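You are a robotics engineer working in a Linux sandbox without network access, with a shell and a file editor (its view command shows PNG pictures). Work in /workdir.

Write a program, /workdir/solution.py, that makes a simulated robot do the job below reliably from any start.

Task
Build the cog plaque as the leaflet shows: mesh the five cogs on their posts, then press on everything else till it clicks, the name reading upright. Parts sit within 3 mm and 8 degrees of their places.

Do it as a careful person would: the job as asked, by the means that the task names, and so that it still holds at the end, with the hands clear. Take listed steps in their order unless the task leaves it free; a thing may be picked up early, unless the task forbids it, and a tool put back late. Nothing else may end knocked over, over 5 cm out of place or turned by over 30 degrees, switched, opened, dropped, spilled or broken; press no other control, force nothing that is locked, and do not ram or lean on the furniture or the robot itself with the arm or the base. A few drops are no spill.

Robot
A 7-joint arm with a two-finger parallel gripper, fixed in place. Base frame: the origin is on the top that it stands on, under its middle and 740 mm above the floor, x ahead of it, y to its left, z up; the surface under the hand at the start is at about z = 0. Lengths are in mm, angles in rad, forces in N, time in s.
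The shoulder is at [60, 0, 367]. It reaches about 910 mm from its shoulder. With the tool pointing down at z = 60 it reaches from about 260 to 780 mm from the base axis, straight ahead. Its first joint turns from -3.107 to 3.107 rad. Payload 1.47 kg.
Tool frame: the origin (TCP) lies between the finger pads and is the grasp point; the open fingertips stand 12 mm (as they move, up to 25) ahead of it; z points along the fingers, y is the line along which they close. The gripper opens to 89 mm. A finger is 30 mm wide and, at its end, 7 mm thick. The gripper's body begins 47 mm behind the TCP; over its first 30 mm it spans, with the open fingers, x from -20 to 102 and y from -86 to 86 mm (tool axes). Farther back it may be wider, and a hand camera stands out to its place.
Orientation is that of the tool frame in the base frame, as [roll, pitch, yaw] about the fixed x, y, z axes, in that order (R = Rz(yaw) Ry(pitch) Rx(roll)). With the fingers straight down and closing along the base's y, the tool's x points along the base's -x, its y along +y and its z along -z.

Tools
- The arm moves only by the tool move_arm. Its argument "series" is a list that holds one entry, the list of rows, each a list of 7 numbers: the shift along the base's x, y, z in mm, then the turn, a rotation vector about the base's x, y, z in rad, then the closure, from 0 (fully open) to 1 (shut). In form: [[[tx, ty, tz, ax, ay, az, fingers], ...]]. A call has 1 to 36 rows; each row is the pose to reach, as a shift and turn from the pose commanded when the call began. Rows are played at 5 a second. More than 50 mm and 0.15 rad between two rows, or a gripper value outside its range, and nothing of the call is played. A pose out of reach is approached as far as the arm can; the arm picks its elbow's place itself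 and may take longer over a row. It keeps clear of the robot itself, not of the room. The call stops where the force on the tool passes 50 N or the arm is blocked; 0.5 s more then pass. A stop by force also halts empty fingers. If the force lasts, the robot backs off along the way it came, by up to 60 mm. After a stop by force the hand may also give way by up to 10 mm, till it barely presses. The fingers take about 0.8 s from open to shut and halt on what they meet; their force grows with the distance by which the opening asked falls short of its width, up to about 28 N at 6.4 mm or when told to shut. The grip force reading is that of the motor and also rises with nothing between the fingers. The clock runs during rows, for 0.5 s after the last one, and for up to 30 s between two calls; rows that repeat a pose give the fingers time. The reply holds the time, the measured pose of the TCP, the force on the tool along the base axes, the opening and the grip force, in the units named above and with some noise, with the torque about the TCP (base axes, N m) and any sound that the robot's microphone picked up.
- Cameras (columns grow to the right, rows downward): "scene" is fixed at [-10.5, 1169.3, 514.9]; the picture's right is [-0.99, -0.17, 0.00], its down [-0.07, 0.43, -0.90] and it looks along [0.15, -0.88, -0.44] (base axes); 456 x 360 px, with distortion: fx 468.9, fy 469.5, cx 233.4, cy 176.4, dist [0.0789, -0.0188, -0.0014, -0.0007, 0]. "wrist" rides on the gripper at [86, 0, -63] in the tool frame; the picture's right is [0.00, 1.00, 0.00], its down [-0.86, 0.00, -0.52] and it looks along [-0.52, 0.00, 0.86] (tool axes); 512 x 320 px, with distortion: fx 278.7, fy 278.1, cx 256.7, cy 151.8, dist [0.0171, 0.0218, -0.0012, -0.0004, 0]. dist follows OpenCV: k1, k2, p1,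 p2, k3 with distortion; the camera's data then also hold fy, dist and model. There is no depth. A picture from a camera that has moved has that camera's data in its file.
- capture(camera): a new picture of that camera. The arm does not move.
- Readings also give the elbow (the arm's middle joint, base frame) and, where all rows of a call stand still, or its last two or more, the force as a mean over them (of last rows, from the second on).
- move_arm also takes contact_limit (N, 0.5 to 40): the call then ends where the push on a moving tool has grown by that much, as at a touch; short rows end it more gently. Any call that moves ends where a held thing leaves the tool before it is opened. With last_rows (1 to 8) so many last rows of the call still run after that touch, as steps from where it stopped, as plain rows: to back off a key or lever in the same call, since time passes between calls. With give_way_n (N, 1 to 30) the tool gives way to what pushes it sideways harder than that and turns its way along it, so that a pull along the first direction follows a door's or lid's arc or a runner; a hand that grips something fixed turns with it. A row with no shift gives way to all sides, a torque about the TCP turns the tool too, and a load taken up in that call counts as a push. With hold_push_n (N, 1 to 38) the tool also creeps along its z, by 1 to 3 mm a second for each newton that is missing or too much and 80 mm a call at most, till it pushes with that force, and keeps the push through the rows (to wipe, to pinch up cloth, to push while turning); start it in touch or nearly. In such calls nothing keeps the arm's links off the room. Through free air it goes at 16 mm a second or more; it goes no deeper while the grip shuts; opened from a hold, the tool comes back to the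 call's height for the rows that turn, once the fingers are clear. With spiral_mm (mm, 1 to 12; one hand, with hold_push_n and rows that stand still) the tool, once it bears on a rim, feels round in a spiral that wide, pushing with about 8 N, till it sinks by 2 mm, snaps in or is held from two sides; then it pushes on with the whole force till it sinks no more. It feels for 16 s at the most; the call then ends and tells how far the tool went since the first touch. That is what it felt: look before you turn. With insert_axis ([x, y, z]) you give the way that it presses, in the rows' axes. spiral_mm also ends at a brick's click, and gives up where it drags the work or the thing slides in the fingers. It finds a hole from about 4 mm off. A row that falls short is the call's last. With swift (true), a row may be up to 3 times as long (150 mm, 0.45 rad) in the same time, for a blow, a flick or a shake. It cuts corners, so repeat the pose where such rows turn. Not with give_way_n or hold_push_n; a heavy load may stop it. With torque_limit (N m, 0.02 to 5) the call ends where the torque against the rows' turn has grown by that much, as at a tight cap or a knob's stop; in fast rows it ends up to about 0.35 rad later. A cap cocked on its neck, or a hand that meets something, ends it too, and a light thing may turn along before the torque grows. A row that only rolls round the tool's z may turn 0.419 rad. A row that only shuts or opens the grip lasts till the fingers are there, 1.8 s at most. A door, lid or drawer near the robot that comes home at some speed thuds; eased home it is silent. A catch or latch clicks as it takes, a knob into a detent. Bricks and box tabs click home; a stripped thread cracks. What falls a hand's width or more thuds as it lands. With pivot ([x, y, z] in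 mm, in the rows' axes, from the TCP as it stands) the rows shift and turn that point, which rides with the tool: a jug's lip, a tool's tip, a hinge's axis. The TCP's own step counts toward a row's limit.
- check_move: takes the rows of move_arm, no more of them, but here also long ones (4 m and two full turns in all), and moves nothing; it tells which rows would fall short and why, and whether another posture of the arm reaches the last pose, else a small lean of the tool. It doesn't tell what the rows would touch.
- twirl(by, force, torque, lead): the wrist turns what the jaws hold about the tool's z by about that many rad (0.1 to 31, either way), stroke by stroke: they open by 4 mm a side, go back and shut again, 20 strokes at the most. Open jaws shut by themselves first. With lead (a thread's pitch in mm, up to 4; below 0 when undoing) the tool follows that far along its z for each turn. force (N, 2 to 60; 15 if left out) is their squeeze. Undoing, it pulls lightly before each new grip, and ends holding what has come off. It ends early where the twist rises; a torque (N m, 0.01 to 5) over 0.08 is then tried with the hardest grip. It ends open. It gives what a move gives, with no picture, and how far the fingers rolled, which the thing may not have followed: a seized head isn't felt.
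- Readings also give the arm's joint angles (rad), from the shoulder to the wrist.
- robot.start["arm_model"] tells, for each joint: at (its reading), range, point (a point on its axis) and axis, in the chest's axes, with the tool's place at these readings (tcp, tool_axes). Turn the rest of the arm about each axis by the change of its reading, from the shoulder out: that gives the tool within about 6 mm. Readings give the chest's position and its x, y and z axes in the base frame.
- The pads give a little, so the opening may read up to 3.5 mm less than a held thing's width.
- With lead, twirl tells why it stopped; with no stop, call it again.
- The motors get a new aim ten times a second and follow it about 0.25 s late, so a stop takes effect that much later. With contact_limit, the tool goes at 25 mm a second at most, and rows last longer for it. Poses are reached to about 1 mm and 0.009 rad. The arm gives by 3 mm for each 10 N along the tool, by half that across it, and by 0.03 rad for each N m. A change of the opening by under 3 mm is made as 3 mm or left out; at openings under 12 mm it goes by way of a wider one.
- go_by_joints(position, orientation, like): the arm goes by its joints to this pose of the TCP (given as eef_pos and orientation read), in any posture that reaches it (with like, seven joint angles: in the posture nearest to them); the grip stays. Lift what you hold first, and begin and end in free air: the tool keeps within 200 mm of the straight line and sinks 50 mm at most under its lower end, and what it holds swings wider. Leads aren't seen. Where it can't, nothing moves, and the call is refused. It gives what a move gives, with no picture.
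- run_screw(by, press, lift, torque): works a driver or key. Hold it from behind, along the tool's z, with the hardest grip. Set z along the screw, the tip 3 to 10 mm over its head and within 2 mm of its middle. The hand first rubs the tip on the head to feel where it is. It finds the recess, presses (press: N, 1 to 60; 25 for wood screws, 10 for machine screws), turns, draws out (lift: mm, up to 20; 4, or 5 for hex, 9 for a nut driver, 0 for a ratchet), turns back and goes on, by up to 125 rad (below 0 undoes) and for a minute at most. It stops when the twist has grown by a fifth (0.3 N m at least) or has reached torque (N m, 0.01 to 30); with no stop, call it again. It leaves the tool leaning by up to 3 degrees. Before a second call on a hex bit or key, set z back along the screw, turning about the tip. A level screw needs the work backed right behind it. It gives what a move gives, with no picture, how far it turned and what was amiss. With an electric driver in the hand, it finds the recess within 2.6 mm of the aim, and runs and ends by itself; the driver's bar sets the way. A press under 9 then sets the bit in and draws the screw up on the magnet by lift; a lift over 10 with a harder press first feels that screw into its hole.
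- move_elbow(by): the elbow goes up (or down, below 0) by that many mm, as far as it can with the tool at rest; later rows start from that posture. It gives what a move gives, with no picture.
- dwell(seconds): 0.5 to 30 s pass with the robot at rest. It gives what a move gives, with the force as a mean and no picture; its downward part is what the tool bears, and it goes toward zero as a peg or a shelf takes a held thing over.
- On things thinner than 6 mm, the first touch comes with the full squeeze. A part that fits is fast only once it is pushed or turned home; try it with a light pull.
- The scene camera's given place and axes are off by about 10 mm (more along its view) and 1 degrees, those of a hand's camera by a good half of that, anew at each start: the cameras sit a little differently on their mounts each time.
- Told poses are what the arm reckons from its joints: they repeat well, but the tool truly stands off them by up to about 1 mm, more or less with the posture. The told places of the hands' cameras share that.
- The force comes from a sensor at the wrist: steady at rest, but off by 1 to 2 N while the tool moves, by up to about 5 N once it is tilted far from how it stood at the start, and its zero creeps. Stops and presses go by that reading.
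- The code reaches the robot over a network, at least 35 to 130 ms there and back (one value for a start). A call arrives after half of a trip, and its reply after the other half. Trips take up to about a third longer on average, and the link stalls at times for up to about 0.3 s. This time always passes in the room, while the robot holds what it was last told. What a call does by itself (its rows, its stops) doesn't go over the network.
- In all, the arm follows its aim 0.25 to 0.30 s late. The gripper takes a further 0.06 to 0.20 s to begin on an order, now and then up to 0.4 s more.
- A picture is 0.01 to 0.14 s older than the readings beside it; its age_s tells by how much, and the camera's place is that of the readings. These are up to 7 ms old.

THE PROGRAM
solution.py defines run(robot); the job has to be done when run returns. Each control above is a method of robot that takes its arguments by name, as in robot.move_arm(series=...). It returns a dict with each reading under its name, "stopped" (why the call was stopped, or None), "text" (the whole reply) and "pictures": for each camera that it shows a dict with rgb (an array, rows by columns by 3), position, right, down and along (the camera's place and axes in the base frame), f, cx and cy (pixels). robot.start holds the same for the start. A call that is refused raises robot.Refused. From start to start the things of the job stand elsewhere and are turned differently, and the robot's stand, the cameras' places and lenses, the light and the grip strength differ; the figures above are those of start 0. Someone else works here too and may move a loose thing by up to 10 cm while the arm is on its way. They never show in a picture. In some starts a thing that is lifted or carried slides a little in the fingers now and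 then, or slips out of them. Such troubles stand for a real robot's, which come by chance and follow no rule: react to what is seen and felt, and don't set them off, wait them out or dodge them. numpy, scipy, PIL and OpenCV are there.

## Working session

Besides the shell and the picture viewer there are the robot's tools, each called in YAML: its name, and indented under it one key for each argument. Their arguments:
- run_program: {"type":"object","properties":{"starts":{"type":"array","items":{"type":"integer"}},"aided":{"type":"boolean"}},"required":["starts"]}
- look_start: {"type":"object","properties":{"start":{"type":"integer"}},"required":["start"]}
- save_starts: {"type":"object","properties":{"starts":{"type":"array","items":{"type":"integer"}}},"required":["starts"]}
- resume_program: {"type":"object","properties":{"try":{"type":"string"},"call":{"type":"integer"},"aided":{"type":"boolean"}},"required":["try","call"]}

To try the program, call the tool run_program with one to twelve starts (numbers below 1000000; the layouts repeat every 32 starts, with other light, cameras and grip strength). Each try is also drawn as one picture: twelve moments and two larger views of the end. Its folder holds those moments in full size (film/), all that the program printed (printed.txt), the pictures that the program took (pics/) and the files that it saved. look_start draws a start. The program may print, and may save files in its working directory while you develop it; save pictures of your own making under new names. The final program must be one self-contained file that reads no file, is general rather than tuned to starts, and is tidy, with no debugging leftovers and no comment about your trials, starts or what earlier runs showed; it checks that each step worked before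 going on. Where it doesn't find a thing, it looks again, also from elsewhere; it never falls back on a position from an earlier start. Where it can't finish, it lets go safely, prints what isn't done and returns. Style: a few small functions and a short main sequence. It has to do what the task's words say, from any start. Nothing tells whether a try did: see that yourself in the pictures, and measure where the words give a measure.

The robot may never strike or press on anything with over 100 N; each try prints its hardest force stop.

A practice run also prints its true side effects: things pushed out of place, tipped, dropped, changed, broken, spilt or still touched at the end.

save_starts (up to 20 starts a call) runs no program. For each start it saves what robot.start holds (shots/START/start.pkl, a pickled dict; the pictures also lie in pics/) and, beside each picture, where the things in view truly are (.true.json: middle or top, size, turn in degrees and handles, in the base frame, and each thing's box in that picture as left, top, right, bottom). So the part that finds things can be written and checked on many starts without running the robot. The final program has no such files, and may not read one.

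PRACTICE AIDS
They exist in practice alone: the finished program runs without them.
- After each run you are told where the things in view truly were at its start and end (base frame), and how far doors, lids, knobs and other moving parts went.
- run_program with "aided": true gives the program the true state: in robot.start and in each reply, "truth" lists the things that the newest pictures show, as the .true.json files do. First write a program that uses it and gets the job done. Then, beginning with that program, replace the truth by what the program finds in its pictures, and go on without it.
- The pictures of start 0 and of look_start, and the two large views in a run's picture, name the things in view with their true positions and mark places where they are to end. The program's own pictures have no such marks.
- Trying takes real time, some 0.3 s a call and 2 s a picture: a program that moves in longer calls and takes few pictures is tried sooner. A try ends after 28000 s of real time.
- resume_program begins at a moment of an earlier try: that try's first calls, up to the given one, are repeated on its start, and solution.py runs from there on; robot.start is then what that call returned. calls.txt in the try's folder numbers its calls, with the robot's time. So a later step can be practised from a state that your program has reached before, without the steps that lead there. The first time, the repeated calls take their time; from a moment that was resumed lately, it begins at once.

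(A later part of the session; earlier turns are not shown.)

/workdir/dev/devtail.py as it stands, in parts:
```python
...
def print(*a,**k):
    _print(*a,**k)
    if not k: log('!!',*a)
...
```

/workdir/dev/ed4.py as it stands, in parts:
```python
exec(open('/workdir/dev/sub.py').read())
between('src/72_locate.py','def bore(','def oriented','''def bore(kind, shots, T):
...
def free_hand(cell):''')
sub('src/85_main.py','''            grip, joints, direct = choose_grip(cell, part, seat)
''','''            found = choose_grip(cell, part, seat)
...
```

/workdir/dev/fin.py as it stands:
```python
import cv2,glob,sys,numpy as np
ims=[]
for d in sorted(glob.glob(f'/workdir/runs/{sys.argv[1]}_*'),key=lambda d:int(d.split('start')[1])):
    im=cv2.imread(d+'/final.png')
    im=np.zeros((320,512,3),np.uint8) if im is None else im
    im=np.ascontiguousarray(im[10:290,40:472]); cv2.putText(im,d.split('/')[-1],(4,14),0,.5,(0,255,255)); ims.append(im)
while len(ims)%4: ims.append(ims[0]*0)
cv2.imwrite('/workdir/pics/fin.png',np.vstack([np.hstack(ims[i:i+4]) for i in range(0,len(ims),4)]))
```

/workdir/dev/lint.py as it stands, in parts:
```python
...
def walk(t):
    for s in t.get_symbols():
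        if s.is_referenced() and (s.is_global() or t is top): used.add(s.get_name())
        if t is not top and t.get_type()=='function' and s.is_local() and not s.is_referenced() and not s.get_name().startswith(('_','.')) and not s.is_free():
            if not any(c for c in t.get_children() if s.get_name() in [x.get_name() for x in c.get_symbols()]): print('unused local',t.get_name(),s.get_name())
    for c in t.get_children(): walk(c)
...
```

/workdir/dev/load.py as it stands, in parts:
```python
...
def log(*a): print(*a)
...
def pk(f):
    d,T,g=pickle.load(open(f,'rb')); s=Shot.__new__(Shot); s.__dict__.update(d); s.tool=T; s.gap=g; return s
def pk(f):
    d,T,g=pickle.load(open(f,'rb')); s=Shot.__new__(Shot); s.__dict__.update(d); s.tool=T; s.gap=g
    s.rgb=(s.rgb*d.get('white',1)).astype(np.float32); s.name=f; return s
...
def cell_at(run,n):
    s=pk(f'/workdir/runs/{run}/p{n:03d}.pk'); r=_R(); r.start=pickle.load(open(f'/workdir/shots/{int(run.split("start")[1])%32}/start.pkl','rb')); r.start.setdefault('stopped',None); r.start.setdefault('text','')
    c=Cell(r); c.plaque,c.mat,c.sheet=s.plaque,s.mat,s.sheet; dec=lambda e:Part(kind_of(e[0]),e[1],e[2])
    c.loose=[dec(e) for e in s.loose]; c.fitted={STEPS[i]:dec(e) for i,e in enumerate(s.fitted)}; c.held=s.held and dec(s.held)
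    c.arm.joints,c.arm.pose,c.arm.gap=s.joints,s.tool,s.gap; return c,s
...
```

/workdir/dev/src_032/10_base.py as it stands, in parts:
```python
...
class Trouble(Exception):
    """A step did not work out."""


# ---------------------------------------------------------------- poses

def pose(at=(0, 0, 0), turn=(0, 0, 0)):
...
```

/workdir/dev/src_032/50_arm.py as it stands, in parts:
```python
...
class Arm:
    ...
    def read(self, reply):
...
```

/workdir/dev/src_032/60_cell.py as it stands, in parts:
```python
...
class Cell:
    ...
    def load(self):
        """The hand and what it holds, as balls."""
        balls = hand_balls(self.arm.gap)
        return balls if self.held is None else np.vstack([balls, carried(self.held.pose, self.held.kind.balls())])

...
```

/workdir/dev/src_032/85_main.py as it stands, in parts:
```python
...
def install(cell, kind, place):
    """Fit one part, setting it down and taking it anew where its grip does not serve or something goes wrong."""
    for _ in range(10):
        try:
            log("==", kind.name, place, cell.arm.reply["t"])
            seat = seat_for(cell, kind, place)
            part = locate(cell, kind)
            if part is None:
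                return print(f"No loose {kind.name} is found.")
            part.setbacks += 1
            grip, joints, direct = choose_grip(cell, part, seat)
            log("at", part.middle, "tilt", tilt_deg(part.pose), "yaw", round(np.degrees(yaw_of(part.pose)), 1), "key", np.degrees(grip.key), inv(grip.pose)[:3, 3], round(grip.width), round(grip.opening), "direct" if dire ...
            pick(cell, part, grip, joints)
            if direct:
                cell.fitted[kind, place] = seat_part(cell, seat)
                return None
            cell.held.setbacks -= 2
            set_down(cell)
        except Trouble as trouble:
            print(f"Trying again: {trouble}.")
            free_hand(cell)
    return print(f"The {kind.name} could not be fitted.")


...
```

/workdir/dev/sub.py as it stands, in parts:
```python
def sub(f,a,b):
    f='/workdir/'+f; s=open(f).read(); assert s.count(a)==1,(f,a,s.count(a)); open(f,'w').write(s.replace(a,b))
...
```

run_program:
  starts: [108,109,110,111,112,113,114,115,116,117,118,119]
  aided: true

```text
start 108: the program ran to its end; ended at 1250 s after 806 calls; force stops 0; side effects: none; picture: runs/032_start108/film.png
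truly, at the start (base frame, mm): brass cog middle [689.0, 195.0, 15.0], turned -135.0 degrees; steel cog middle [723.0, 324.0, 15.0], turned -27.0 degrees; copper cog middle [767.0, 258.0, 15.0], turned -89.0 degrees; teal cog middle [610.0, 235.0, 15.0], turned 159.0 degrees; iron cog middle [683.0, 455.0, 15.0], turned 56.0 degrees; pink rose cap middle [646.0, 310.0, 15.0], turned -103.0 degrees; pink rose cap middle [530.0, -41.0, 15.0], turned 62.0 degrees; pink rose cap middle [446.0, 322.0, 9.0], turned 149.0 degrees; pink rose cap middle [386.0, -211.0, 9.0], turned 168.0 degrees; pink rose cap middle [538.0, 344.0, 9.0], turned 140.0 degrees; pearl pin middle [301.0, -275.0, 7.0], turned -171.0 degrees; pearl pin middle [329.0, -152.0, 13.0], turned 128.0 degrees; pearl pin middle [347.0, -194.0, 13.0], turned -149.0 degrees; crank knob middle [236.0, -181.0, 10.0], turned -89.0 degrees; clock dial middle [361.0, -76.0, 11.0], turned 2.0 degrees; name plate middle [277.0, -51.0, 11.0], turned 170.0 degrees
truly, at the end (base frame, mm): brass cog middle [550.0, 145.0, 33.0], turned -133.0 degrees; steel cog middle [537.0, 98.0, 33.0], turned -130.0 degrees; copper cog middle [496.0, 96.0, 33.0], turned 112.0 degrees; teal cog middle [489.0, 52.0, 33.0], turned 154.0 degrees; iron cog middle [448.0, 42.0, 33.0], turned -156.0 degrees; pink rose cap middle [496.0, 95.0, 51.0], turned 123.0 degrees; pink rose cap middle [489.0, 52.0, 51.0], turned 45.0 degrees; pink rose cap middle [448.0, 42.0, 51.0], turned 80.0 degrees; pink rose cap middle [551.0, 144.0, 51.0], turned -85.0 degrees; pink rose cap middle [537.0, 97.0, 51.0], turned 160.0 degrees; pearl pin middle [629.0, 135.0, 23.0], turned 127.0 degrees; pearl pin middle [366.0, 71.0, 23.0], turned -45.0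 degrees; pearl pin middle [530.0, 234.0, 23.0], turned 117.0 degrees; pearl pin middle [465.0, -29.0, 24.0], turned -127.0 degrees; crank knob middle [534.0, 128.0, 48.0], turned 167.0 degrees; clock dial middle [415.0, 95.0, 25.0], turned -135.0 degrees
All parts are fitted.

start 109: the program ran to its end; ended at 1274 s after 732 calls; force stops 0; side effects: none; picture: runs/032_start109/film.png
truly, at the start (base frame, mm): brass cog middle [689.0, 195.0, 15.0], turned -135.0 degrees; steel cog middle [752.0, 369.0, 15.0], turned -135.0 degrees; copper cog middle [851.0, 263.0, 13.0], turned -35.0 degrees; teal cog middle [617.0, 253.0, 15.0], turned -66.0 degrees; iron cog middle [688.0, 304.0, 15.0], turned -44.0 degrees; pink rose cap middle [474.0, 334.0, 9.0], turned -47.0 degrees; pink rose cap middle [483.0, -86.0, 15.0], turned -151.0 degrees; pink rose cap middle [407.0, 262.0, 9.0], turned 21.0 degrees; pink rose cap middle [358.0, -235.0, 12.0], turned 77.0 degrees; pink rose cap middle [481.0, 261.0, 15.0], turned 72.0 degrees; pearl pin middle [438.0, -184.0, 9.0], turned 41.0 degrees; pearl pin middle [391.0, -129.0, 13.0], turned 66.0 degrees; pearl pin middle [341.0, -120.0, 13.0], turned 27.0 degrees; crank knob middle [264.0, -110.0, 12.0], turned -134.0 degrees; clock dial middle [411.0, -50.0, 11.0], turned 112.0 degrees; name plate middle [314.0, 4.0, 11.0], turned -135.0 degrees
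truly, at the end (base frame, mm): brass cog middle [549.0, 145.0, 33.0], turned -134.0 degrees; steel cog middle [537.0, 98.0, 33.0], turned -127.0 degrees; copper cog middle [496.0, 96.0, 33.0], turned -41.0 degrees; teal cog middle [489.0, 52.0, 33.0], turned 21.0 degrees; iron cog middle [449.0, 42.0, 33.0], turned -9.0 degrees; pink rose cap middle [449.0, 43.0, 51.0], turned -46.0 degrees; pink rose cap middle [549.0, 145.0, 51.0], turned 153.0 degrees; pink rose cap middle [537.0, 98.0, 51.0], turned 4.0 degrees; pink rose cap middle [489.0, 51.0, 51.0], turned -176.0 degrees; pink rose cap middle [495.0, 96.0, 51.0], turned 60.0 degrees; pearl pin middle [465.0, -28.0, 23.0], turned 171.0 degrees; pearl pin middle [365.0, 70.0, 23.0], turned 135.0 degrees; pearl pin middle [628.0, 136.0, 23.0], turned 112.0 degrees; pearl pin middle [529.0, 235.0, 23.0], turned 143.0 degrees; crank knob middle [533.0, 128.0, 48.0], turned 171.0 degrees; clock dial middle [415.0, 95.0, 25.0], turned -135.0 degrees
All parts are fitted.

start 110: the program ran to its end; ended at 1210 s after 766 calls; force stops 0; side effects: none; picture: runs/032_start110/film.png
truly, at the start (base frame, mm): brass cog middle [349.0, 525.0, 15.0], turned -90.0 degrees; steel cog middle [285.0, 708.0, 14.0], turned -12.0 degrees; copper cog middle [369.0, 699.0, 15.0], turned 85.0 degrees; teal cog middle [264.0, 528.0, 15.0], turned -43.0 degrees; iron cog middle [174.0, 713.0, 13.0], turned -22.0 degrees; pink rose cap middle [118.0, 303.0, 9.0], turned 42.0 degrees; pink rose cap middle [395.0, 173.0, 15.0], turned 139.0 degrees; pink rose cap middle [136.0, 543.0, 9.0], turned -4.0 degrees; pink rose cap middle [418.0, -51.0, 13.0], turned 85.0 degrees; pink rose cap middle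 [41.0, 432.0, 9.0], turned 160.0 degrees; pearl pin middle [267.0, 40.0, 13.0], turned 90.0 degrees; pearl pin middle [327.0, -53.0, 13.0], turned -171.0 degrees; pearl pin middle [347.0, 43.0, 13.0], turned -69.0 degrees; crank knob middle [430.0, 26.0, 6.0], turned -6.0 degrees; clock dial middle [277.0, 143.0, 11.0], turned 80.0 degrees; name plate middle [219.0, 125.0, 11.0], turned -90.0 degrees
truly, at the end (base frame, mm): brass cog middle [287.0, 392.0, 33.0], turned -87.0 degrees; steel cog middle [312.0, 350.0, 33.0], turned 24.0 degrees; copper cog middle [283.0, 319.0, 33.0], turned -144.0 degrees; teal cog middle [310.0, 283.0, 33.0], turned -179.0 degrees; iron cog middle [288.0, 248.0, 33.0], turned 115.0 degrees; pink rose cap middle [287.0, 392.0, 51.0], turned -34.0 degrees; pink rose cap middle [283.0, 319.0, 51.0], turned 110.0 degrees; pink rose cap middle [312.0, 350.0, 51.0], turned -88.0 degrees; pink rose cap middle [288.0, 248.0, 51.0], turned 140.0 degrees; pink rose cap middle [309.0, 283.0, 51.0], turned 67.0 degrees; pearl pin middle [209.0, 441.0, 23.0], turned 155.0 degrees; pearl pin middle [209.0, 209.0, 23.0], turned -3.0 degrees; pearl pin middle [349.0, 441.0, 23.0], turned 174.0 degrees; pearl pin middle [349.0, 209.0, 23.0], turned -146.0 degrees; crank knob middle [288.0, 369.0, 48.0], turned 17.0 degrees; clock dial middle [227.0, 261.0, 25.0], turned -90.0 degrees
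Trying again: the teal cog is no longer where it was seen.
All parts are fitted.

start 111: the program ran to its end; ended at 1366 s after 840 calls; force stops 0; side effects: none; picture: runs/032_start111/film.png
truly, at the start (base frame, mm): brass cog middle [349.0, 525.0, 15.0], turned -90.0 degrees; steel cog middle [402.0, 628.0, 15.0], turned 78.0 degrees; copper cog middle [332.0, 683.0, 15.0], turned 12.0 degrees; teal cog middle [257.0, 515.0, 15.0], turned -21.0 degrees; iron cog middle [145.0, 667.0, 14.0], turned -16.0 degrees; pink rose cap middle [107.0, 288.0, 9.0], turned 129.0 degrees; pink rose cap middle [405.0, 321.0, 15.0], turned -106.0 degrees; pink rose cap middle [233.0, 602.0, 15.0], turned -72.0 degrees; pink rose cap middle [380.0, 95.0, 15.0], turned -90.0 degrees; pink rose cap middle [108.0, 391.0, 9.0], turned -138.0 degrees; pearl pin middle [297.0, 27.0, 13.0], turned 60.0 degrees; pearl pin middle [254.0, 15.0, 13.0], turned 14.0 degrees; pearl pin middle [435.0, 91.0, 7.0], turned 110.0 degrees; pearl pin middle [260.0, 47.0, 13.0], turned -21.0 degrees; crank knob middle [330.0, -81.0, 6.0], turned -19.0 degrees; clock dial middle [290.0, 113.0, 11.0], turned 47.0 degrees
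truly, at the end (base frame, mm): brass cog middle [286.0, 391.0, 33.0], turned -90.0 degrees; steel cog middle [311.0, 349.0, 33.0], turned 101.0 degrees; copper cog middle [283.0, 318.0, 33.0], turned 23.0 degrees; teal cog middle [309.0, 283.0, 33.0], turned -24.0 degrees; iron cog middle [287.0, 248.0, 33.0], turned 37.0 degrees; pink rose cap middle [310.0, 349.0, 51.0], turned 151.0 degrees; pink rose cap middle [309.0, 282.0, 51.0], turned -128.0 degrees; pink rose cap middle [283.0, 319.0, 51.0], turned -56.0 degrees; pink rose cap middle [287.0, 248.0, 51.0], turned -50.0 degrees; pink rose cap middle [286.0, 391.0, 51.0], turned -171.0 degrees; pearl pin middle [348.0, 441.0, 23.0], turned 123.0 degrees; pearl pin middle [208.0, 441.0, 23.0], turned -147.0 degrees; pearl pin middle [208.0, 209.0, 23.0], turned -30.0 degrees; pearl pin middle [348.0, 209.0, 23.0], turned -74.0 degrees; crank knob middle [286.0, 368.0, 48.0], turned 174.0 degrees; clock dial middle [226.0, 261.0, 25.0], turned -90.0 degrees
Trying again: the move was stopped: the held thing left the tool; the commanded pose is now the measured one.
All parts are fitted.

start 112: the program ran to its end; ended at 1174 s after 744 calls; force stops 0; side effects: none; picture: runs/032_start112/film.png
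truly, at the start (base frame, mm): brass cog middle [349.0, 575.0, 15.0], turned -90.0 degrees; steel cog middle [249.0, 638.0, 15.0], turned 15.0 degrees; copper cog middle [404.0, 704.0, 15.0], turned 169.0 degrees; teal cog middle [257.0, 565.0, 15.0], turned -21.0 degrees; iron cog middle [214.0, 758.0, 14.0], turned 116.0 degrees; pink rose cap middle [107.0, 407.0, 9.0], turned -125.0 degrees; pink rose cap middle [347.0, 210.0, 15.0], turned -178.0 degrees; pink rose cap middle [115.0, 512.0, 9.0], turned 38.0 degrees; pink rose cap middle [398.0, 124.0, 15.0], turned -91.0 degrees; pink rose cap middle [151.0, 685.0, 15.0], turned -166.0 degrees; pearl pin middle [325.0, 138.0, 14.0], turned -96.0 degrees; pearl pin middle [243.0, -18.0, 8.0], turned -152.0 degrees; pearl pin middle [298.0, 90.0, 13.0], turned 162.0 degrees; pearl pin middle [379.0, 62.0, 14.0], turned -68.0 degrees; crank knob middle [270.0, -33.0, 6.0], turned 47.0 degrees; clock dial middle [399.0, 301.0, 11.0], turned -3.0 degrees
truly, at the end (base frame, mm): brass cog middle [286.0, 441.0, 33.0], turned -90.0 degrees; steel cog middle [311.0, 399.0, 33.0], turned -18.0 degrees; copper cog middle [284.0, 368.0, 33.0], turned -175.0 degrees; teal cog middle [310.0, 332.0, 33.0], turned 15.0 degrees; iron cog middle [288.0, 297.0, 33.0], turned -114.0 degrees; pink rose cap middle [287.0, 441.0, 51.0], turned -169.0 degrees; pink rose cap middle [309.0, 332.0, 51.0], turned 126.0 degrees; pink rose cap middle [283.0, 368.0, 51.0], turned 133.0 degrees; pink rose cap middle [288.0, 297.0, 51.0], turned -152.0 degrees; pink rose cap middle [311.0, 398.0, 51.0], turned 179.0 degrees; pearl pin middle [349.0, 491.0, 23.0], turned 157.0 degrees; pearl pin middle [209.0, 490.0, 23.0], turned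 -146.0 degrees; pearl pin middle [209.0, 258.0, 23.0], turned -80.0 degrees; pearl pin middle [349.0, 259.0, 23.0], turned -129.0 degrees; crank knob middle [287.0, 418.0, 48.0], turned -138.0 degrees; clock dial middle [227.0, 310.0, 25.0], turned -90.0 degrees
Trying again: the rose cap is no longer where it was seen.
Trying again: the fingers did not get round the rose cap.
All parts are fitted.

start 113: the program ran to its end; ended at 1310 s after 817 calls; force stops 0; side effects: none; picture: runs/032_start113/film.png
truly, at the start (base frame, mm): brass cog middle [689.0, 195.0, 15.0], turned -135.0 degrees; steel cog middle [766.0, 394.0, 12.0], turned 52.0 degrees; copper cog middle [841.0, 266.0, 15.0], turned -166.0 degrees; teal cog middle [617.0, 253.0, 15.0], turned -66.0 degrees; iron cog middle [696.0, 433.0, 15.0], turned 61.0 degrees; pink rose cap middle [366.0, 215.0, 9.0], turned 75.0 degrees; pink rose cap middle [577.0, 10.0, 15.0], turned -137.0 degrees; pink rose cap middle [633.0, 370.0, 15.0], turned -107.0 degrees; pink rose cap middle [213.0, -162.0, 13.0], turned 17.0 degrees; pink rose cap middle [407.0, 236.0, 9.0], turned -131.0 degrees; pearl pin middle [336.0, -188.0, 13.0], turned -170.0 degrees; pearl pin middle [330.0, -128.0, 13.0], turned 178.0 degrees; pearl pin middle [338.0, -236.0, 13.0], turned 125.0 degrees; pearl pin middle [231.0, -84.0, 13.0], turned 55.0 degrees; crank knob middle [287.0, -92.0, 12.0], turned -163.0 degrees; clock dial middle [348.0, -33.0, 11.0], turned -45.0 degrees
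truly, at the end (base frame, mm): brass cog middle [550.0, 145.0, 33.0], turned -136.0 degrees; steel cog middle [537.0, 98.0, 33.0], turned 86.0 degrees; copper cog middle [496.0, 96.0, 33.0], turned 135.0 degrees; teal cog middle [489.0, 52.0, 33.0], turned 6.0 degrees; iron cog middle [449.0, 43.0, 33.0], turned 29.0 degrees; pink rose cap middle [550.0, 145.0, 51.0], turned 76.0 degrees; pink rose cap middle [538.0, 97.0, 51.0], turned -170.0 degrees; pink rose cap middle [450.0, 43.0, 51.0], turned -81.0 degrees; pink rose cap middle [496.0, 95.0, 51.0], turned 172.0 degrees; pink rose cap middle [489.0, 51.0, 51.0], turned 142.0 degrees; pearl pin middle [629.0, 136.0, 23.0], turned 129.0 degrees; pearl pin middle [530.0, 235.0, 23.0], turned 133.0 degrees; pearl pin middle [366.0, 71.0, 23.0], turned -117.0 degrees; pearl pin middle [465.0, -28.0, 23.0], turned -153.0 degrees; crank knob middle [533.0, 129.0, 48.0], turned 142.0 degrees; clock dial middle [415.0, 95.0, 25.0], turned -135.0 degrees
Trying again: the teal cog is no longer where it was seen.
All parts are fitted.

start 114: the program ran to its end; ended at 1310 s after 802 calls; force stops 0; side effects: none; picture: runs/032_start114/film.png
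truly, at the start (base frame, mm): brass cog middle [349.0, 475.0, 15.0], turned -90.0 degrees; steel cog middle [256.0, 639.0, 15.0], turned -68.0 degrees; copper cog middle [361.0, 635.0, 15.0], turned 161.0 degrees; teal cog middle [269.0, 454.0, 15.0], turned 105.0 degrees; iron cog middle [134.0, 597.0, 12.0], turned 127.0 degrees; pink rose cap middle [204.0, 535.0, 15.0], turned -58.0 degrees; pink rose cap middle [362.0, 88.0, 15.0], turned -144.0 degrees; pink rose cap middle [136.0, 364.0, 9.0], turned 63.0 degrees; pink rose cap middle [315.0, 19.0, 15.0], turned -89.0 degrees; pink rose cap middle [37.0, 461.0, 9.0], turned -132.0 degrees; pearl pin middle [271.0, 29.0, 13.0], turned 41.0 degrees; pearl pin middle [347.0, -101.0, 13.0], turned -180.0 degrees; pearl pin middle [292.0, -39.0, 13.0], turned 163.0 degrees; crank knob middle [422.0, -54.0, 9.0], turned -86.0 degrees; clock dial middle [304.0, 90.0, 11.0], turned -90.0 degrees; name plate middle [219.0, 75.0, 11.0], turned -90.0 degrees
truly, at the end (base frame, mm): brass cog middle [286.0, 342.0, 33.0], turned -87.0 degrees; steel cog middle [310.0, 299.0, 33.0], turned -86.0 degrees; copper cog middle [282.0, 268.0, 33.0], turned 158.0 degrees; teal cog middle [309.0, 232.0, 33.0], turned 23.0 degrees; iron cog middle [287.0, 197.0, 33.0], turned 170.0 degrees; pink rose cap middle [309.0, 233.0, 51.0], turned -83.0 degrees; pink rose cap middle [311.0, 299.0, 51.0], turned -119.0 degrees; pink rose cap middle [282.0, 269.0, 51.0], turned 53.0 degrees; pink rose cap middle [286.0, 342.0, 51.0], turned -30.0 degrees; pink rose cap middle [287.0, 197.0, 51.0], turned 161.0 degrees; pearl pin middle [208.0, 391.0, 24.0], turned -174.0 degrees; pearl pin middle [348.0, 159.0, 23.0], turned -99.0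 degrees; pearl pin middle [208.0, 159.0, 24.0], turned -113.0 degrees; pearl pin middle [348.0, 391.0, 24.0], turned 127.0 degrees; crank knob middle [287.0, 318.0, 48.0], turned 140.0 degrees; clock dial middle [226.0, 211.0, 25.0], turned -90.0 degrees
Trying again: the move was stopped: stopped in row 3: the arm was blocked (arm near the robot's body); the commanded pose is now the measured one.
All parts are fitted.

start 115: the program ran to its end; ended at 1259 s after 771 calls; force stops 0; side effects: none; picture: runs/032_start115/film.png
truly, at the start (base frame, mm): brass cog middle [349.0, 525.0, 15.0], turned -90.0 degrees; steel cog middle [181.0, 688.0, 15.0], turned -89.0 degrees; copper cog middle [413.0, 657.0, 14.0], turned 126.0 degrees; teal cog middle [257.0, 515.0, 15.0], turned -21.0 degrees; iron cog middle [273.0, 718.0, 12.0], turned -21.0 degrees; pink rose cap middle [201.0, 557.0, 15.0], turned -90.0 degrees; pink rose cap middle [302.0, 114.0, 15.0], turned 155.0 degrees; pink rose cap middle [131.0, 545.0, 10.0], turned -73.0 degrees; pink rose cap middle [381.0, 63.0, 15.0], turned -7.0 degrees; pink rose cap middle [111.0, 486.0, 9.0], turned 162.0 degrees; pearl pin middle [227.0, 9.0, 13.0], turned 4.0 degrees; pearl pin middle [268.0, 39.0, 13.0], turned 164.0 degrees; pearl pin middle [342.0, 80.0, 14.0], turned -33.0 degrees; crank knob middle [236.0, -52.0, 12.0], turned -95.0 degrees; clock dial middle [284.0, 164.0, 11.0], turned 89.0 degrees; name plate middle [147.0, 375.0, 11.0], turned 81.0 degrees
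truly, at the end (base frame, mm): brass cog middle [287.0, 392.0, 33.0], turned -87.0 degrees; steel cog middle [311.0, 349.0, 33.0], turned 166.0 degrees; copper cog middle [283.0, 319.0, 33.0], turned 132.0 degrees; teal cog middle [309.0, 283.0, 33.0], turned 93.0 degrees; iron cog middle [287.0, 248.0, 33.0], turned -83.0 degrees; pink rose cap middle [283.0, 319.0, 51.0], turned -59.0 degrees; pink rose cap middle [287.0, 392.0, 51.0], turned -92.0 degrees; pink rose cap middle [311.0, 349.0, 51.0], turned -72.0 degrees; pink rose cap middle [308.0, 283.0, 51.0], turned 72.0 degrees; pink rose cap middle [286.0, 248.0, 51.0], turned 124.0 degrees; pearl pin middle [348.0, 209.0, 23.0], turned -113.0 degrees; pearl pin middle [208.0, 209.0, 23.0], turned -100.0 degrees; pearl pin middle [209.0, 441.0, 23.0], turned 180.0 degrees; pearl pin middle [349.0, 441.0, 23.0], turned 145.0 degrees; crank knob middle [288.0, 368.0, 48.0], turned -45.0 degrees; clock dial middle [226.0, 261.0, 25.0], turned -90.0 degrees
Trying again: the name plate has slipped out.
All parts are fitted.

start 116: the program ran to its end; ended at 1267 s after 796 calls; force stops 0; side effects: none; picture: runs/032_start116/film.png
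truly, at the start (base frame, mm): brass cog middle [349.0, 475.0, 15.0], turned -90.0 degrees; steel cog middle [413.0, 585.0, 13.0], turned 114.0 degrees; copper cog middle [283.0, 652.0, 15.0], turned 128.0 degrees; teal cog middle [275.0, 446.0, 15.0], turned -18.0 degrees; iron cog middle [189.0, 661.0, 13.0], turned -87.0 degrees; pink rose cap middle [203.0, 556.0, 15.0], turned -61.0 degrees; pink rose cap middle [403.0, 158.0, 15.0], turned 114.0 degrees; pink rose cap middle [134.0, 412.0, 9.0], turned -87.0 degrees; pink rose cap middle [380.0, 45.0, 15.0], turned -90.0 degrees; pink rose cap middle [158.0, 584.0, 15.0], turned 147.0 degrees; pearl pin middle [298.0, -32.0, 13.0], turned 156.0 degrees; pearl pin middle [318.0, 33.0, 13.0], turned -160.0 degrees; pearl pin middle [408.0, -70.0, 13.0], turned -115.0 degrees; crank knob middle [431.0, 9.0, 6.0], turned 59.0 degrees; clock dial middle [373.0, 92.0, 11.0], turned -46.0 degrees; name plate middle [210.0, 49.0, 11.0], turned -92.0 degrees
truly, at the end (base frame, mm): brass cog middle [287.0, 342.0, 33.0], turned -90.0 degrees; steel cog middle [311.0, 299.0, 33.0], turned 54.0 degrees; copper cog middle [284.0, 269.0, 33.0], turned 99.0 degrees; teal cog middle [310.0, 233.0, 33.0], turned 20.0 degrees; iron cog middle [288.0, 198.0, 33.0], turned -168.0 degrees; pink rose cap middle [284.0, 269.0, 51.0], turned -24.0 degrees; pink rose cap middle [310.0, 233.0, 51.0], turned -12.0 degrees; pink rose cap middle [288.0, 197.0, 51.0], turned 142.0 degrees; pink rose cap middle [287.0, 342.0, 51.0], turned 32.0 degrees; pink rose cap middle [312.0, 299.0, 51.0], turned -178.0 degrees; pearl pin middle [209.0, 159.0, 23.0], turned -67.0 degrees; pearl pin middle [209.0, 391.0, 23.0], turned -148.0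 degrees; pearl pin middle [349.0, 391.0, 23.0], turned -158.0 degrees; pearl pin middle [349.0, 159.0, 23.0], turned -48.0 degrees; crank knob middle [287.0, 318.0, 48.0], turned 159.0 degrees; clock dial middle [227.0, 211.0, 25.0], turned -90.0 degrees
Trying again: the brass cog is no longer where it was seen.
All parts are fitted.

start 117: the program ran to its end; ended at 1140 s after 726 calls; force stops 0; side effects: none; picture: runs/032_start117/film.png
truly, at the start (base frame, mm): brass cog middle [689.0, 195.0, 15.0], turned -135.0 degrees; steel cog middle [744.0, 353.0, 15.0], turned -85.0 degrees; copper cog middle [675.0, 306.0, 15.0], turned 39.0 degrees; teal cog middle [617.0, 253.0, 15.0], turned -66.0 degrees; iron cog middle [678.0, 453.0, 15.0], turned -105.0 degrees; pink rose cap middle [610.0, 323.0, 15.0], turned 126.0 degrees; pink rose cap middle [634.0, 76.0, 15.0], turned 156.0 degrees; pink rose cap middle [486.0, 355.0, 9.0], turned 156.0 degrees; pink rose cap middle [319.0, -60.0, 15.0], turned 34.0 degrees; pink rose cap middle [572.0, 391.0, 10.0], turned -134.0 degrees; pearl pin middle [267.0, -115.0, 13.0], turned 111.0 degrees; pearl pin middle [355.0, -219.0, 13.0], turned -148.0 degrees; pearl pin middle [195.0, -157.0, 7.0], turned -153.0 degrees; pearl pin middle [288.0, -139.0, 13.0], turned 177.0 degrees; crank knob middle [354.0, -139.0, 12.0], turned -151.0 degrees; clock dial middle [385.0, -45.0, 11.0], turned -135.0 degrees
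truly, at the end (base frame, mm): brass cog middle [551.0, 145.0, 33.0], turned -135.0 degrees; steel cog middle [538.0, 97.0, 33.0], turned -18.0 degrees; copper cog middle [497.0, 96.0, 33.0], turned 112.0 degrees; teal cog middle [490.0, 52.0, 33.0], turned -112.0 degrees; iron cog middle [450.0, 42.0, 33.0], turned -69.0 degrees; pink rose cap middle [550.0, 145.0, 51.0], turned 76.0 degrees; pink rose cap middle [450.0, 43.0, 51.0], turned -60.0 degrees; pink rose cap middle [496.0, 95.0, 51.0], turned 100.0 degrees; pink rose cap middle [489.0, 52.0, 51.0], turned 37.0 degrees; pink rose cap middle [538.0, 97.0, 51.0], turned 98.0 degrees; pearl pin middle [465.0, -28.0, 23.0], turned -125.0 degrees; pearl pin middle [366.0, 71.0, 23.0], turned -107.0 degrees; pearl pin middle [531.0, 235.0, 23.0], turned -102.0 degrees; pearl pin middle [630.0, 135.0, 23.0], turned 87.0 degrees; crank knob middle [534.0, 128.0, 48.0], turned 142.0 degrees; clock dial middle [416.0, 95.0, 25.0], turned -135.0 degrees
All parts are fitted.

start 118: the program ran to its end; ended at 1238 s after 798 calls; force stops 0; side effects: none; picture: runs/032_start118/film.png
truly, at the start (base frame, mm): brass cog middle [349.0, 475.0, 15.0], turned -90.0 degrees; steel cog middle [316.0, 665.0, 12.0], turned 168.0 degrees; copper cog middle [397.0, 621.0, 15.0], turned -158.0 degrees; teal cog middle [246.0, 445.0, 15.0], turned 117.0 degrees; iron cog middle [163.0, 630.0, 15.0], turned 7.0 degrees; pink rose cap middle [122.0, 369.0, 9.0], turned -138.0 degrees; pink rose cap middle [395.0, 179.0, 15.0], turned 78.0 degrees; pink rose cap middle [77.0, 484.0, 9.0], turned 135.0 degrees; pink rose cap middle [370.0, -93.0, 15.0], turned 112.0 degrees; pink rose cap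 middle [155.0, 265.0, 15.0], turned -91.0 degrees; pearl pin middle [239.0, -138.0, 7.0], turned -23.0 degrees; pearl pin middle [269.0, -194.0, 8.0], turned 62.0 degrees; pearl pin middle [432.0, -89.0, 7.0], turned -80.0 degrees; pearl pin middle [324.0, 30.0, 13.0], turned -161.0 degrees; crank knob middle [314.0, -25.0, 12.0], turned 128.0 degrees; clock dial middle [304.0, 90.0, 11.0], turned -90.0 degrees
truly, at the end (base frame, mm): brass cog middle [287.0, 341.0, 33.0], turned -89.0 degrees; steel cog middle [312.0, 299.0, 33.0], turned -19.0 degrees; copper cog middle [284.0, 268.0, 33.0], turned 73.0 degrees; teal cog middle [310.0, 232.0, 33.0], turned 23.0 degrees; iron cog middle [288.0, 197.0, 33.0], turned -120.0 degrees; pink rose cap middle [311.0, 298.0, 51.0], turned 167.0 degrees; pink rose cap middle [283.0, 269.0, 51.0], turned 41.0 degrees; pink rose cap middle [286.0, 341.0, 51.0], turned 102.0 degrees; pink rose cap middle [288.0, 197.0, 51.0], turned -123.0 degrees; pink rose cap middle [310.0, 232.0, 51.0], turned -156.0 degrees; pearl pin middle [349.0, 390.0, 23.0], turned -137.0 degrees; pearl pin middle [349.0, 158.0, 23.0], turned -18.0 degrees; pearl pin middle [209.0, 391.0, 24.0], turned 173.0 degrees; pearl pin middle [209.0, 158.0, 23.0], turned -91.0 degrees; crank knob middle [288.0, 318.0, 48.0], turned 84.0 degrees; clock dial middle [227.0, 210.0, 25.0], turned -89.0 degrees
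Trying again: the brass cog is no longer where it was seen.
All parts are fitted.

start 119: the program ran to its end; ended at 1318 s after 785 calls; force stops 0; side effects: none; picture: runs/032_start119/film.png
truly, at the start (base frame, mm): brass cog middle [349.0, 525.0, 15.0], turned -90.0 degrees; steel cog middle [308.0, 639.0, 15.0], turned -163.0 degrees; copper cog middle [202.0, 691.0, 15.0], turned -40.0 degrees; teal cog middle [257.0, 515.0, 15.0], turned -21.0 degrees; iron cog middle [352.0, 712.0, 13.0], turned 78.0 degrees; pink rose cap middle [98.0, 243.0, 9.0], turned 174.0 degrees; pink rose cap middle [403.0, 212.0, 15.0], turned -92.0 degrees; pink rose cap middle [79.0, 472.0, 9.0], turned -135.0 degrees; pink rose cap middle [286.0, 89.0, 15.0], turned 47.0 degrees; pink rose cap middle [118.0, 313.0, 9.0], turned 129.0 degrees; pearl pin middle [292.0, 12.0, 13.0], turned -11.0 degrees; pearl pin middle [378.0, 0.0, 13.0], turned 5.0 degrees; pearl pin middle [340.0, -43.0, 13.0], turned -4.0 degrees; pearl pin middle [452.0, 6.0, 8.0], turned -83.0 degrees; clock dial middle [320.0, 158.0, 11.0], turned 108.0 degrees; name plate middle [209.0, 85.0, 11.0], turned 102.0 degrees
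truly, at the end (base frame, mm): brass cog middle [287.0, 392.0, 33.0], turned -89.0 degrees; steel cog middle [312.0, 350.0, 33.0], turned -151.0 degrees; copper cog middle [284.0, 319.0, 33.0], turned -62.0 degrees; teal cog middle [310.0, 283.0, 33.0], turned 93.0 degrees; iron cog middle [288.0, 248.0, 33.0], turned -152.0 degrees; pink rose cap middle [309.0, 283.0, 51.0], turned 119.0 degrees; pink rose cap middle [283.0, 319.0, 51.0], turned 91.0 degrees; pink rose cap middle [288.0, 248.0, 51.0], turned 147.0 degrees; pink rose cap middle [287.0, 392.0, 51.0], turned -153.0 degrees; pink rose cap middle [311.0, 350.0, 51.0], turned 88.0 degrees; pearl pin middle [349.0, 441.0, 23.0], turned 129.0 degrees; pearl pin middle [349.0, 209.0, 23.0], turned -150.0 degrees; pearl pin middle [209.0, 210.0, 24.0], turned -93.0 degrees; pearl pin middle [209.0, 441.0, 23.0], turned 45.0 degrees; crank knob middle [287.0, 369.0, 48.0], turned 116.0 degrees; clock dial middle [227.0, 261.0, 25.0], turned -90.0 degrees
All parts are fitted.
```

```bash
cd /workdir; python3 dev/fin.py 032; grep -B6 -A3 "arm was blocked" runs/032_start114/log.txt | cut -c1-230; grep -h "^refused" runs/03[12]*/log.txt | wc -l; grep -h "^refused" runs/032*/log.txt | head -12
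```

```text
push 12 t 1176.3 [225.  210.7  47.3] F [-0.3 -1.6  9.3] gap 33.6 28.2 ['heard: snap']
== name plate (-14, -56) 1180.2
examine 134 [95 55 71] tilt 3
bedded [(0.64, 2), (0.76, 0)]
at [218.9  74.1  10.8] tilt 0 yaw -90.7 key [ -15.  -110.4] [13.6 -0.  28.3] 24 36 direct err [-0.1  0.1 -0.2] tilt 0/0 yaw -91/-91
refused [ 0.8 -0.   0.1  2.8  2.7 -0.5  2.2] [ 0.5 -0.   0.   3.1  1.8  0.2  0.4]
?? t 1218.2 [235.3  67.4  75.4] gap 50.1 stopped in row 3: the arm was blocked (arm near the robot's body); the commanded pose is now the measured one []
!! Trying again: the move was stopped: stopped in row 3: the arm was blocked (arm near the robot's body); the commanded pose is now the measured one.
== name plate (-14, -56) 1218.2
examine 137 [103  72  70] tilt 1
bedded [(0.69, 1), (0.81, 0)]
68
refused [ 0.4  1.1  0.   1.1 -0.1  1.  -1.2] [ 0.7  0.8  0.   1.8 -1.4  1.5  2.6]
refused [-0.7  0.2 -0.1  2.8 -1.2  0.  -1.7] [ 0.1  0.4 -0.   2.3 -1.3  0.7  0.3]
refused [-0.5  0.2 -0.1  2.6 -1.7 -0.2  0.4] [-0.2 -0.1 -0.1  2.7 -0.9  0.3  0.8]
refused [-0.1 -0.1 -0.1  3.   0.6  0.3  0.6] [-0.  -0.1  0.   3.1  1.3  0.1  1.1]
refused [ 1.1  0.2  0.   2.9  2.1 -0.4 -0.2] [ 0.4 -0.1  0.   3.1  1.5  0.1  1. ]
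refused [-0.  -0.3 -0.   2.9  1.6  1.2 -2.6] [-0.1  0.7  0.   2.6  1.8  1.3  3. ]
refused [ 1.4  0.7 -0.   1.9 -0.2  0.6 -1.2] [ 1.7  0.6  0.   2.  -1.4  1.3  2.6]
refused [-0.1 -0.5  0.   3.   1.1  1.5 -2.5] [0.  0.6 0.  2.7 1.4 1.1 3. ]
refused [ 0.2 -0.3 -0.   2.9  1.8  1.1 -2.6] [0.1 0.7 0.  2.6 2.  1.3 3. ]
refused [-0.4  0.1 -0.1  2.9 -1.4  0.1 -1. ] [ 0.2  0.2 -0.1  2.6 -1.4  0.8  0.8]
refused [-0.6 -0.1 -0.2  3.   0.5  0.3  0.6] [-0.6 -0.1  0.   3.1  1.2  0.1  1.2]
refused [-0.2  0.4  0.   2.4  0.   0.5  0. ] [ 0.7  0.8  0.   1.4 -1.1  1.7  2.3]
```

View /workdir/pics/fin.png

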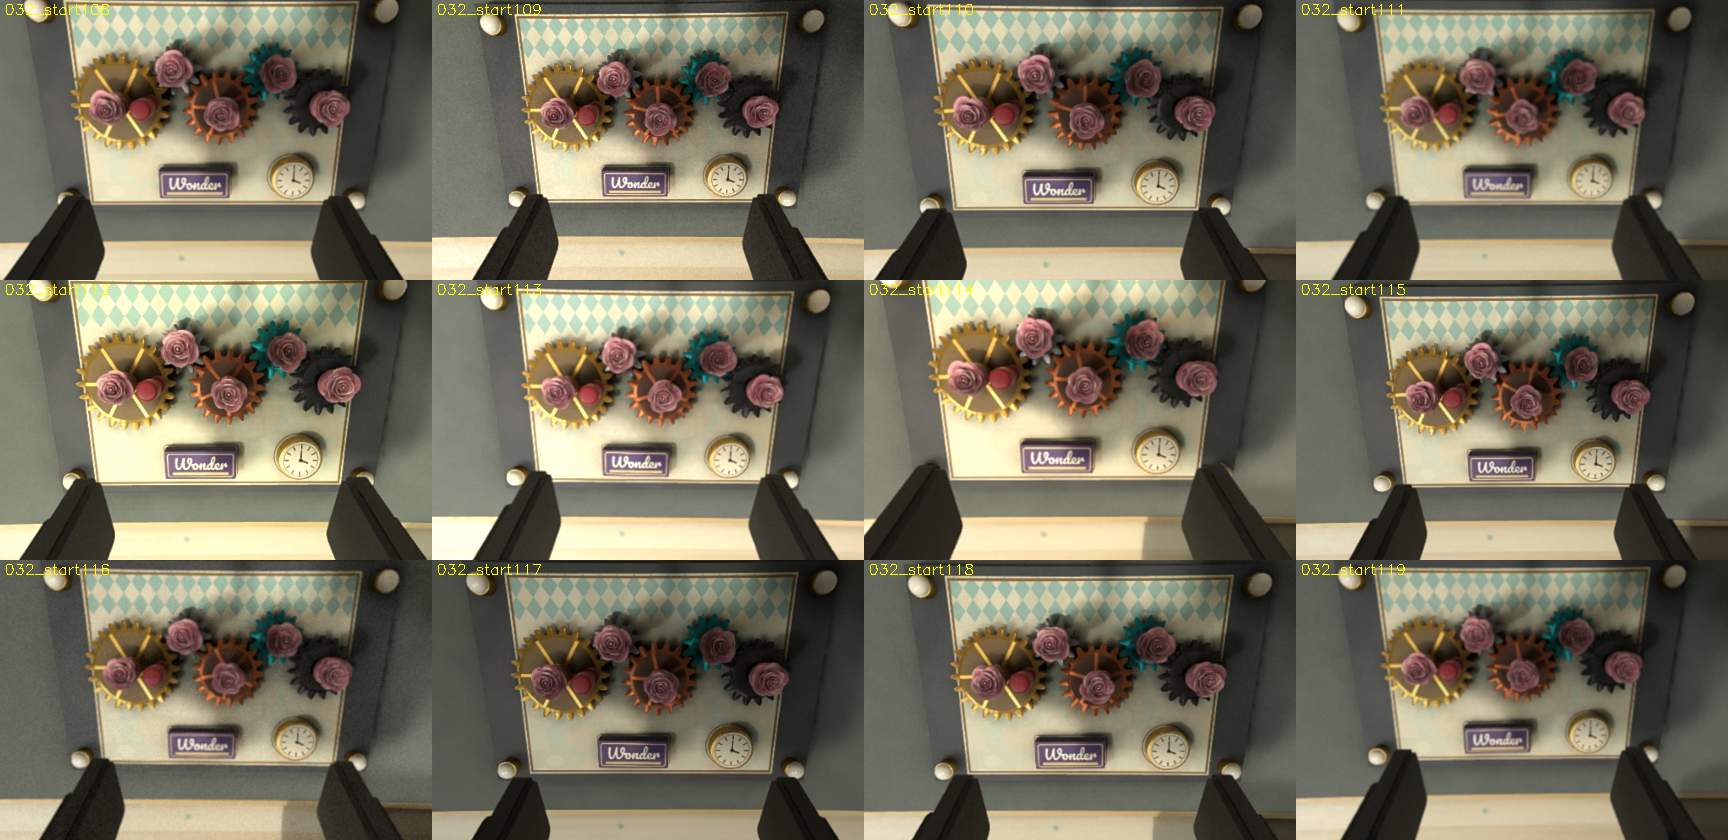

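```bash
cd /workdir; grep -A12 "arm was blocked" runs/032_start114/log.txt | tail -9 | cut -c1-200; grep -l "near the robot" runs/0*/log.txt; cat > dev/i4.py <<'E'
exec(open('/workdir/dev/load.py').read())
c,s=cell_at('032_start114',136); print(c.arm.chain.limits)
for n in (136,139,140,141):
    s=pk(f'/workdir/runs/032_start114/p{n:03d}.pk'); print(n,s.joints,s.tool[:3,3],s.tool[:3,2],s.tool[:3,0])
import re
J=[]
for f in glob.glob('/workdir/runs/03[12]*/log.txt'):
    for l in open(f):
        if l.startswith('refused'):
            a,b=[np.array(x.split(),float) for x in re.findall(r'\[(.*?)\]',l)]; J.append((a,b))
print(len(J)); 
for a,b in J:
    if abs(a[6]-b[6])<3: print(a,b)
E
python3 dev/i4.py
```

```text
at [218.8  74.3  11. ] tilt 0 yaw -90.7 key [ -15.  -110.4] [13.6  0.  28.3] 24 36 direct err [-0.2  0.3  0. ] tilt 0/0 yaw -91/-91
last look 140 0.94 [ 0.1 -0.4 -0.1] err [-0.  -0.1 -0.1] tilt 0/0 yaw -91/-91
short 0.1 shut t 1259.0 [218.3  68.6  36.7] F [ 0.3  0.  -0.2] gap 24.0 27.4 ['stops so far: 1']
in hand 141 [79] [0.1 0.1 0.1] [-0.2 -0.3 -0.7] err [-0.1 -0.3 -0.5] tilt 0/1 yaw -91/-90
marks [0.4 0.6]
engage beside 0.3 above 1.1 [ 0.  -0.3 -4.9  0.4  0.1 -0.6] t 1273.6 [221.1 282.9  52. ] F [ 0.1 -0.5  3.7] gap 24.0 28.0 ['the tool went since the first touch: [-0.5, -0.1, 0.2]', 'stops so far: 1', 
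push 12 t 1274.8 [221.6 283.1  50.6] F [-0.2 -2.8 10.3] gap 24.0 27.5 ['heard: snap', 'stops so far: 1']
shows 142 crank knob 0.95
shows 142 rose cap 1.13
runs/032_start114/log.txt
[[-2.99 -1.96 -2.99  0.01 -2.99 -1.6  -2.99]
 [ 2.99  2.    2.99  3.1   2.99  3.05  2.99]]
136 [ 0.92  0.15  0.05  2.83  2.46 -0.29  2.62] [218.3  74.7  92.8] [ 0.11 -0.15 -0.98] [-0.55  0.82 -0.19]
139 [ 0.86  0.17  0.1   2.81  2.48 -0.31  2.65] [218.3  75.4  92.4] [ 0.09 -0.17 -0.98] [-0.48  0.85 -0.19]
140 [ 0.47 -0.03  0.01  3.07 -0.8   0.32 -0.29] [218.8  77.4  71.1] [-0.01 -0.26 -0.97] [ 0.01  0.97 -0.26]
141 [ 1.04  0.29  0.05  2.55 -0.26  0.55 -0.24] [221.8 283.5  70.4] [ 0.   -0.26 -0.97] [-0.    0.97 -0.26]
68
[ 1.3  0.7  0.   1.8 -0.   0.8  0. ] [ 1.4  1.   0.   1.4 -1.2  1.5  2.4]
[ 0.2  0.1  0.1  2.8 -1.1  0.  -0.3] [-0.6  0.2  0.   3.  -2.2 -0.3 -0.1]
[0.6 0.2 0.  2.6 0.8 1.  1.2] [0.  0.4 0.  2.9 1.6 1.2 3. ]
[ 0.7  0.1  0.1  2.8  2.7 -0.5 -0.4] [ 0.8  0.2  0.1  2.6  1.8 -0.1  0.7]
[ 0.5  0.2  0.4  2.5  2.2 -0.2  0.2] [1.  0.2 0.  2.5 0.8 0.3 1.8]
[ 0.1  0.8  1.1  2.1  2.3 -0.6  0.1] [ 1.2  0.3  0.   2.4 -0.2  0.7  2.9]
[ 0.6  1.   0.9  1.8  2.2 -1.2  0.4] [ 1.1  0.3  0.   2.5 -0.2  0.5  2.9]
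[ 0.7  0.4  0.6  2.4  1.3 -0.4  0.9] [1.  0.1 0.3 2.6 0.  0.1 1.7]
[ 1.1  0.2  0.   2.9  2.1 -0.4 -0.2] [ 0.4 -0.1  0.   3.1  1.5  0.1  1. ]
[ 1.   0.2  0.   2.9  2.1 -0.4 -0.1] [ 0.4 -0.1  0.   3.1  1.4  0.1  1. ]
[ 0.5  0.1 -0.1  3.  -1.2  0.7 -2.9] [ 1.2  0.1  0.   2.2  0.   0.8 -2.9]
[ 0.8 -0.   0.1  2.8  2.7 -0.5  2.2] [ 0.5 -0.   0.   3.1  1.8  0.2  0.4]
[ 1.   0.2  0.   2.5  1.3  0.2 -0.1] [ 0.8  0.2  0.   2.9  2.5 -0.4 -0.1]
[ 0.4  0.3  0.1  2.7  2.8 -0.6 -0.7] [ 0.8  0.4  0.   2.4  1.7 -0.1  0.2]
[ 0.7  0.4  0.1  2.3  2.1 -0.2 -0.3] [1.1 0.6 0.  2.1 0.6 0.3 1.1]
[ 0.5  1.1  1.   1.6  2.1 -0.8 -0.9] [ 1.4  0.7  0.   1.9 -0.5  0.7  1.9]
[ 1.1  0.2  0.   2.9  2.1 -0.4 -0.1] [ 0.4 -0.1  0.   3.1  1.4  0.1  1. ]
[ 1.1  0.3  0.   2.6 -0.   0.2 -0.5] [ 1.3  0.   0.   2.7 -1.1  0.6  2.3]
[-0.7  0.2 -0.1  2.8 -1.2  0.  -1.7] [ 0.1  0.4 -0.   2.3 -1.3  0.7  0.3]
[-0.5  0.2 -0.1  2.6 -1.7 -0.2  0.4] [-0.2 -0.1 -0.1  2.7 -0.9  0.3  0.8]
[-0.1 -0.1 -0.1  3.   0.6  0.3  0.6] [-0.  -0.1  0.   3.1  1.3  0.1  1.1]
[-0.7 -0.1  0.   3.   0.1  0.2 -1.3] [-1.6 -0.2  0.   3.1  1.2  0.3 -2.5]
[-0.7  0.4 -0.   2.3 -0.9  0.8 -0. ] [-0.2  0.5  0.   2.  -1.6  1.4  2.5]
[-1.4  0.6 -0.   2.1  1.3  1.4 -2.6] [-0.9  0.4 -0.   2.3  0.1  1.  -0.2]
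[-0.6  0.2  0.   2.8 -0.9  0.1 -1.6] [ 0.1  0.4  0.   2.4 -1.3  0.8  0.4]
[ 0.1  0.2  0.   2.9  2.1 -0.4 -0.1] [-0.7 -0.1  0.   3.1  1.3  0.2  0.8]
[ 0.6  0.6  0.   2.4 -0.3 -0.4  1.1] [ 0.5  0.2  0.   2.5 -1.1  0.6  2.2]
[0.9 0.  0.  2.9 1.1 0.  0.1] [ 0.9  0.2  0.   3.   2.3 -0.3 -0. ]
[ 0.8 -0.2  0.   3.   1.   0.3 -1.1] [ 0.8 -0.2  0.   3.1  2.   0.2 -2.5]
[ 0.9  0.2  0.   2.9  2.1 -0.4 -0.2] [ 0.3 -0.1  0.   3.1  1.5  0.1  1. ]
[-0.7  0.2  0.   2.8  2.1 -0.4 -0.2] [-1.4 -0.1  0.   3.1  1.2  0.1  1.2]
[ 0.2  0.2 -0.1  2.8 -1.5  0.  -1.5] [ 0.9  0.5 -0.   2.3 -1.3  0.8  0.5]
[0.1 0.  0.1 2.7 1.  1.2 0.4] [0.1 0.7 0.  2.6 2.1 1.4 3. ]
[-0.4  0.1 -0.1  2.9 -1.4  0.1 -1. ] [ 0.2  0.2 -0.1  2.6 -1.4  0.8  0.8]
[-0.6 -0.1 -0.2  3.   0.5  0.3  0.6] [-0.6 -0.1  0.   3.1  1.2  0.1  1.2]
[-0.2  0.4  0.   2.4  0.   0.5  0. ] [ 0.7  0.8  0.   1.4 -1.1  1.7  2.3]
[-0.7  0.2 -0.   2.8  2.2 -0.4 -0.2] [-1.4 -0.2  0.   3.1  1.2  0.1  1.3]
[-1.2  0.3 -0.1  2.7  0.1  0.3 -0. ] [-0.2  0.8  0.   1.5 -1.2  1.6  2.3]
[-1.4  0.5  0.   2.4 -0.7  0.  -2.4] [-0.6  0.7  0.   2.6 -0.4 -1.3 -0. ]
[-0.5  0.6  0.   2.4 -0.7 -0.4  1.1] [-0.4  0.2  0.   2.5 -1.2  0.5  2.2]
[-1.3  0.4 -0.   2.4  0.   0.5 -0. ] [-0.2  0.7  0.   1.5 -1.2  1.6  2.3]
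```

```bash
cd /workdir; cat runs/03[12]*/printed.txt | grep -v "^Trying\|^All\|^The pearl\|^Not" | sort | uniq -c | head; python3 - <<'E'
exec(open('dev/sub.py').read())
sub('src/10_base.py','''    """A step did not work out."""
''','''    """A step did not work out."""


MISHAPS = (Trouble, ValueError, cv2.error)      # the last two: a picture from which nothing can be measured
''')
s=open('src/85_main.py').read(); s=s.replace("except Trouble as trouble","except MISHAPS as trouble"); open('src/85_main.py','w').write(s)
E
cat > dev/final.sh <<'E'
#!/bin/sh
cd /workdir; cat src/[0-8]*.py | grep -vE '^\s*(log\(|say\(|final_look\()' | python3 -c "
import sys,re
s=sys.stdin.read()
s=re.sub(r'\n+(# -{20,})',r'\n\n\n\1',s); s=re.sub(r'\n{4,}','\n\n\n',s)
open('solution.py','w').write(s.rstrip()+'\n')"
python3 -m py_compile solution.py; python3 dev/lint.py solution.py | grep -v "unused local"; wc solution.py
E
sh dev/final.sh; python3 -m pyflakes solution.py 2>&1 | head; awk 'length>135' solution.py | wc -l;  awk '{print length}' solution.py | sort -n | tail -3; grep -n -i "start\b\|trial\|debug\|truth\|open(" solution.py
```

```text
undefined set()
unused {'run'}
unused methods []
 1802 11818 89744 solution.py
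python3.13: No module named pyflakes
2
135
137
137
598:def refine(kind, shots, guess, spread, reach=4.0, axes=np.eye(6), start=None):
605:    home, T = guess @ centre, (guess if start is None else start) @ centre
758:    def __init__(self, start):
759:        model, chest = start["arm_model"], np.array(start["chest position"])
816:        self.robot, self.chain = robot, Chain(robot.start)
818:        self.read(robot.start)
944:    def waypoints(self, start, goal):
945:        """Postures above the start, high over the mat, and above the goal."""
956:                for roll in np.linspace(start[6], goal[6], 3)]
957:        return raised(start), over, raised(goal)
961:        chain, blocks, load, start = self.arm.chain, self.obstacles(), self.load(), self.arm.joints
976:        ends, tight = room_along([start, goal])
977:        if leeway(tuple(start), tuple(goal))[0] >= 1:
979:        ways = [[tuple(start), *filter(None, stops), tuple(goal)]
980:                for stops in product(*([()] + some for some in self.waypoints(start, goal)))]
989:        arm, start = self.arm, self.arm.joints
991:            for joints in np.linspace(start, stop, int(abs(stop - start)[:6].max() / 1.3) + 2)[1:]:
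995:            start = stop
1045:    cell.lay_out(facing_away(find_plaque(Shot(arm.robot.start["pictures"]["scene"]), (150, 0, PLAQUE_TOP), 750, 5)[0]))
```

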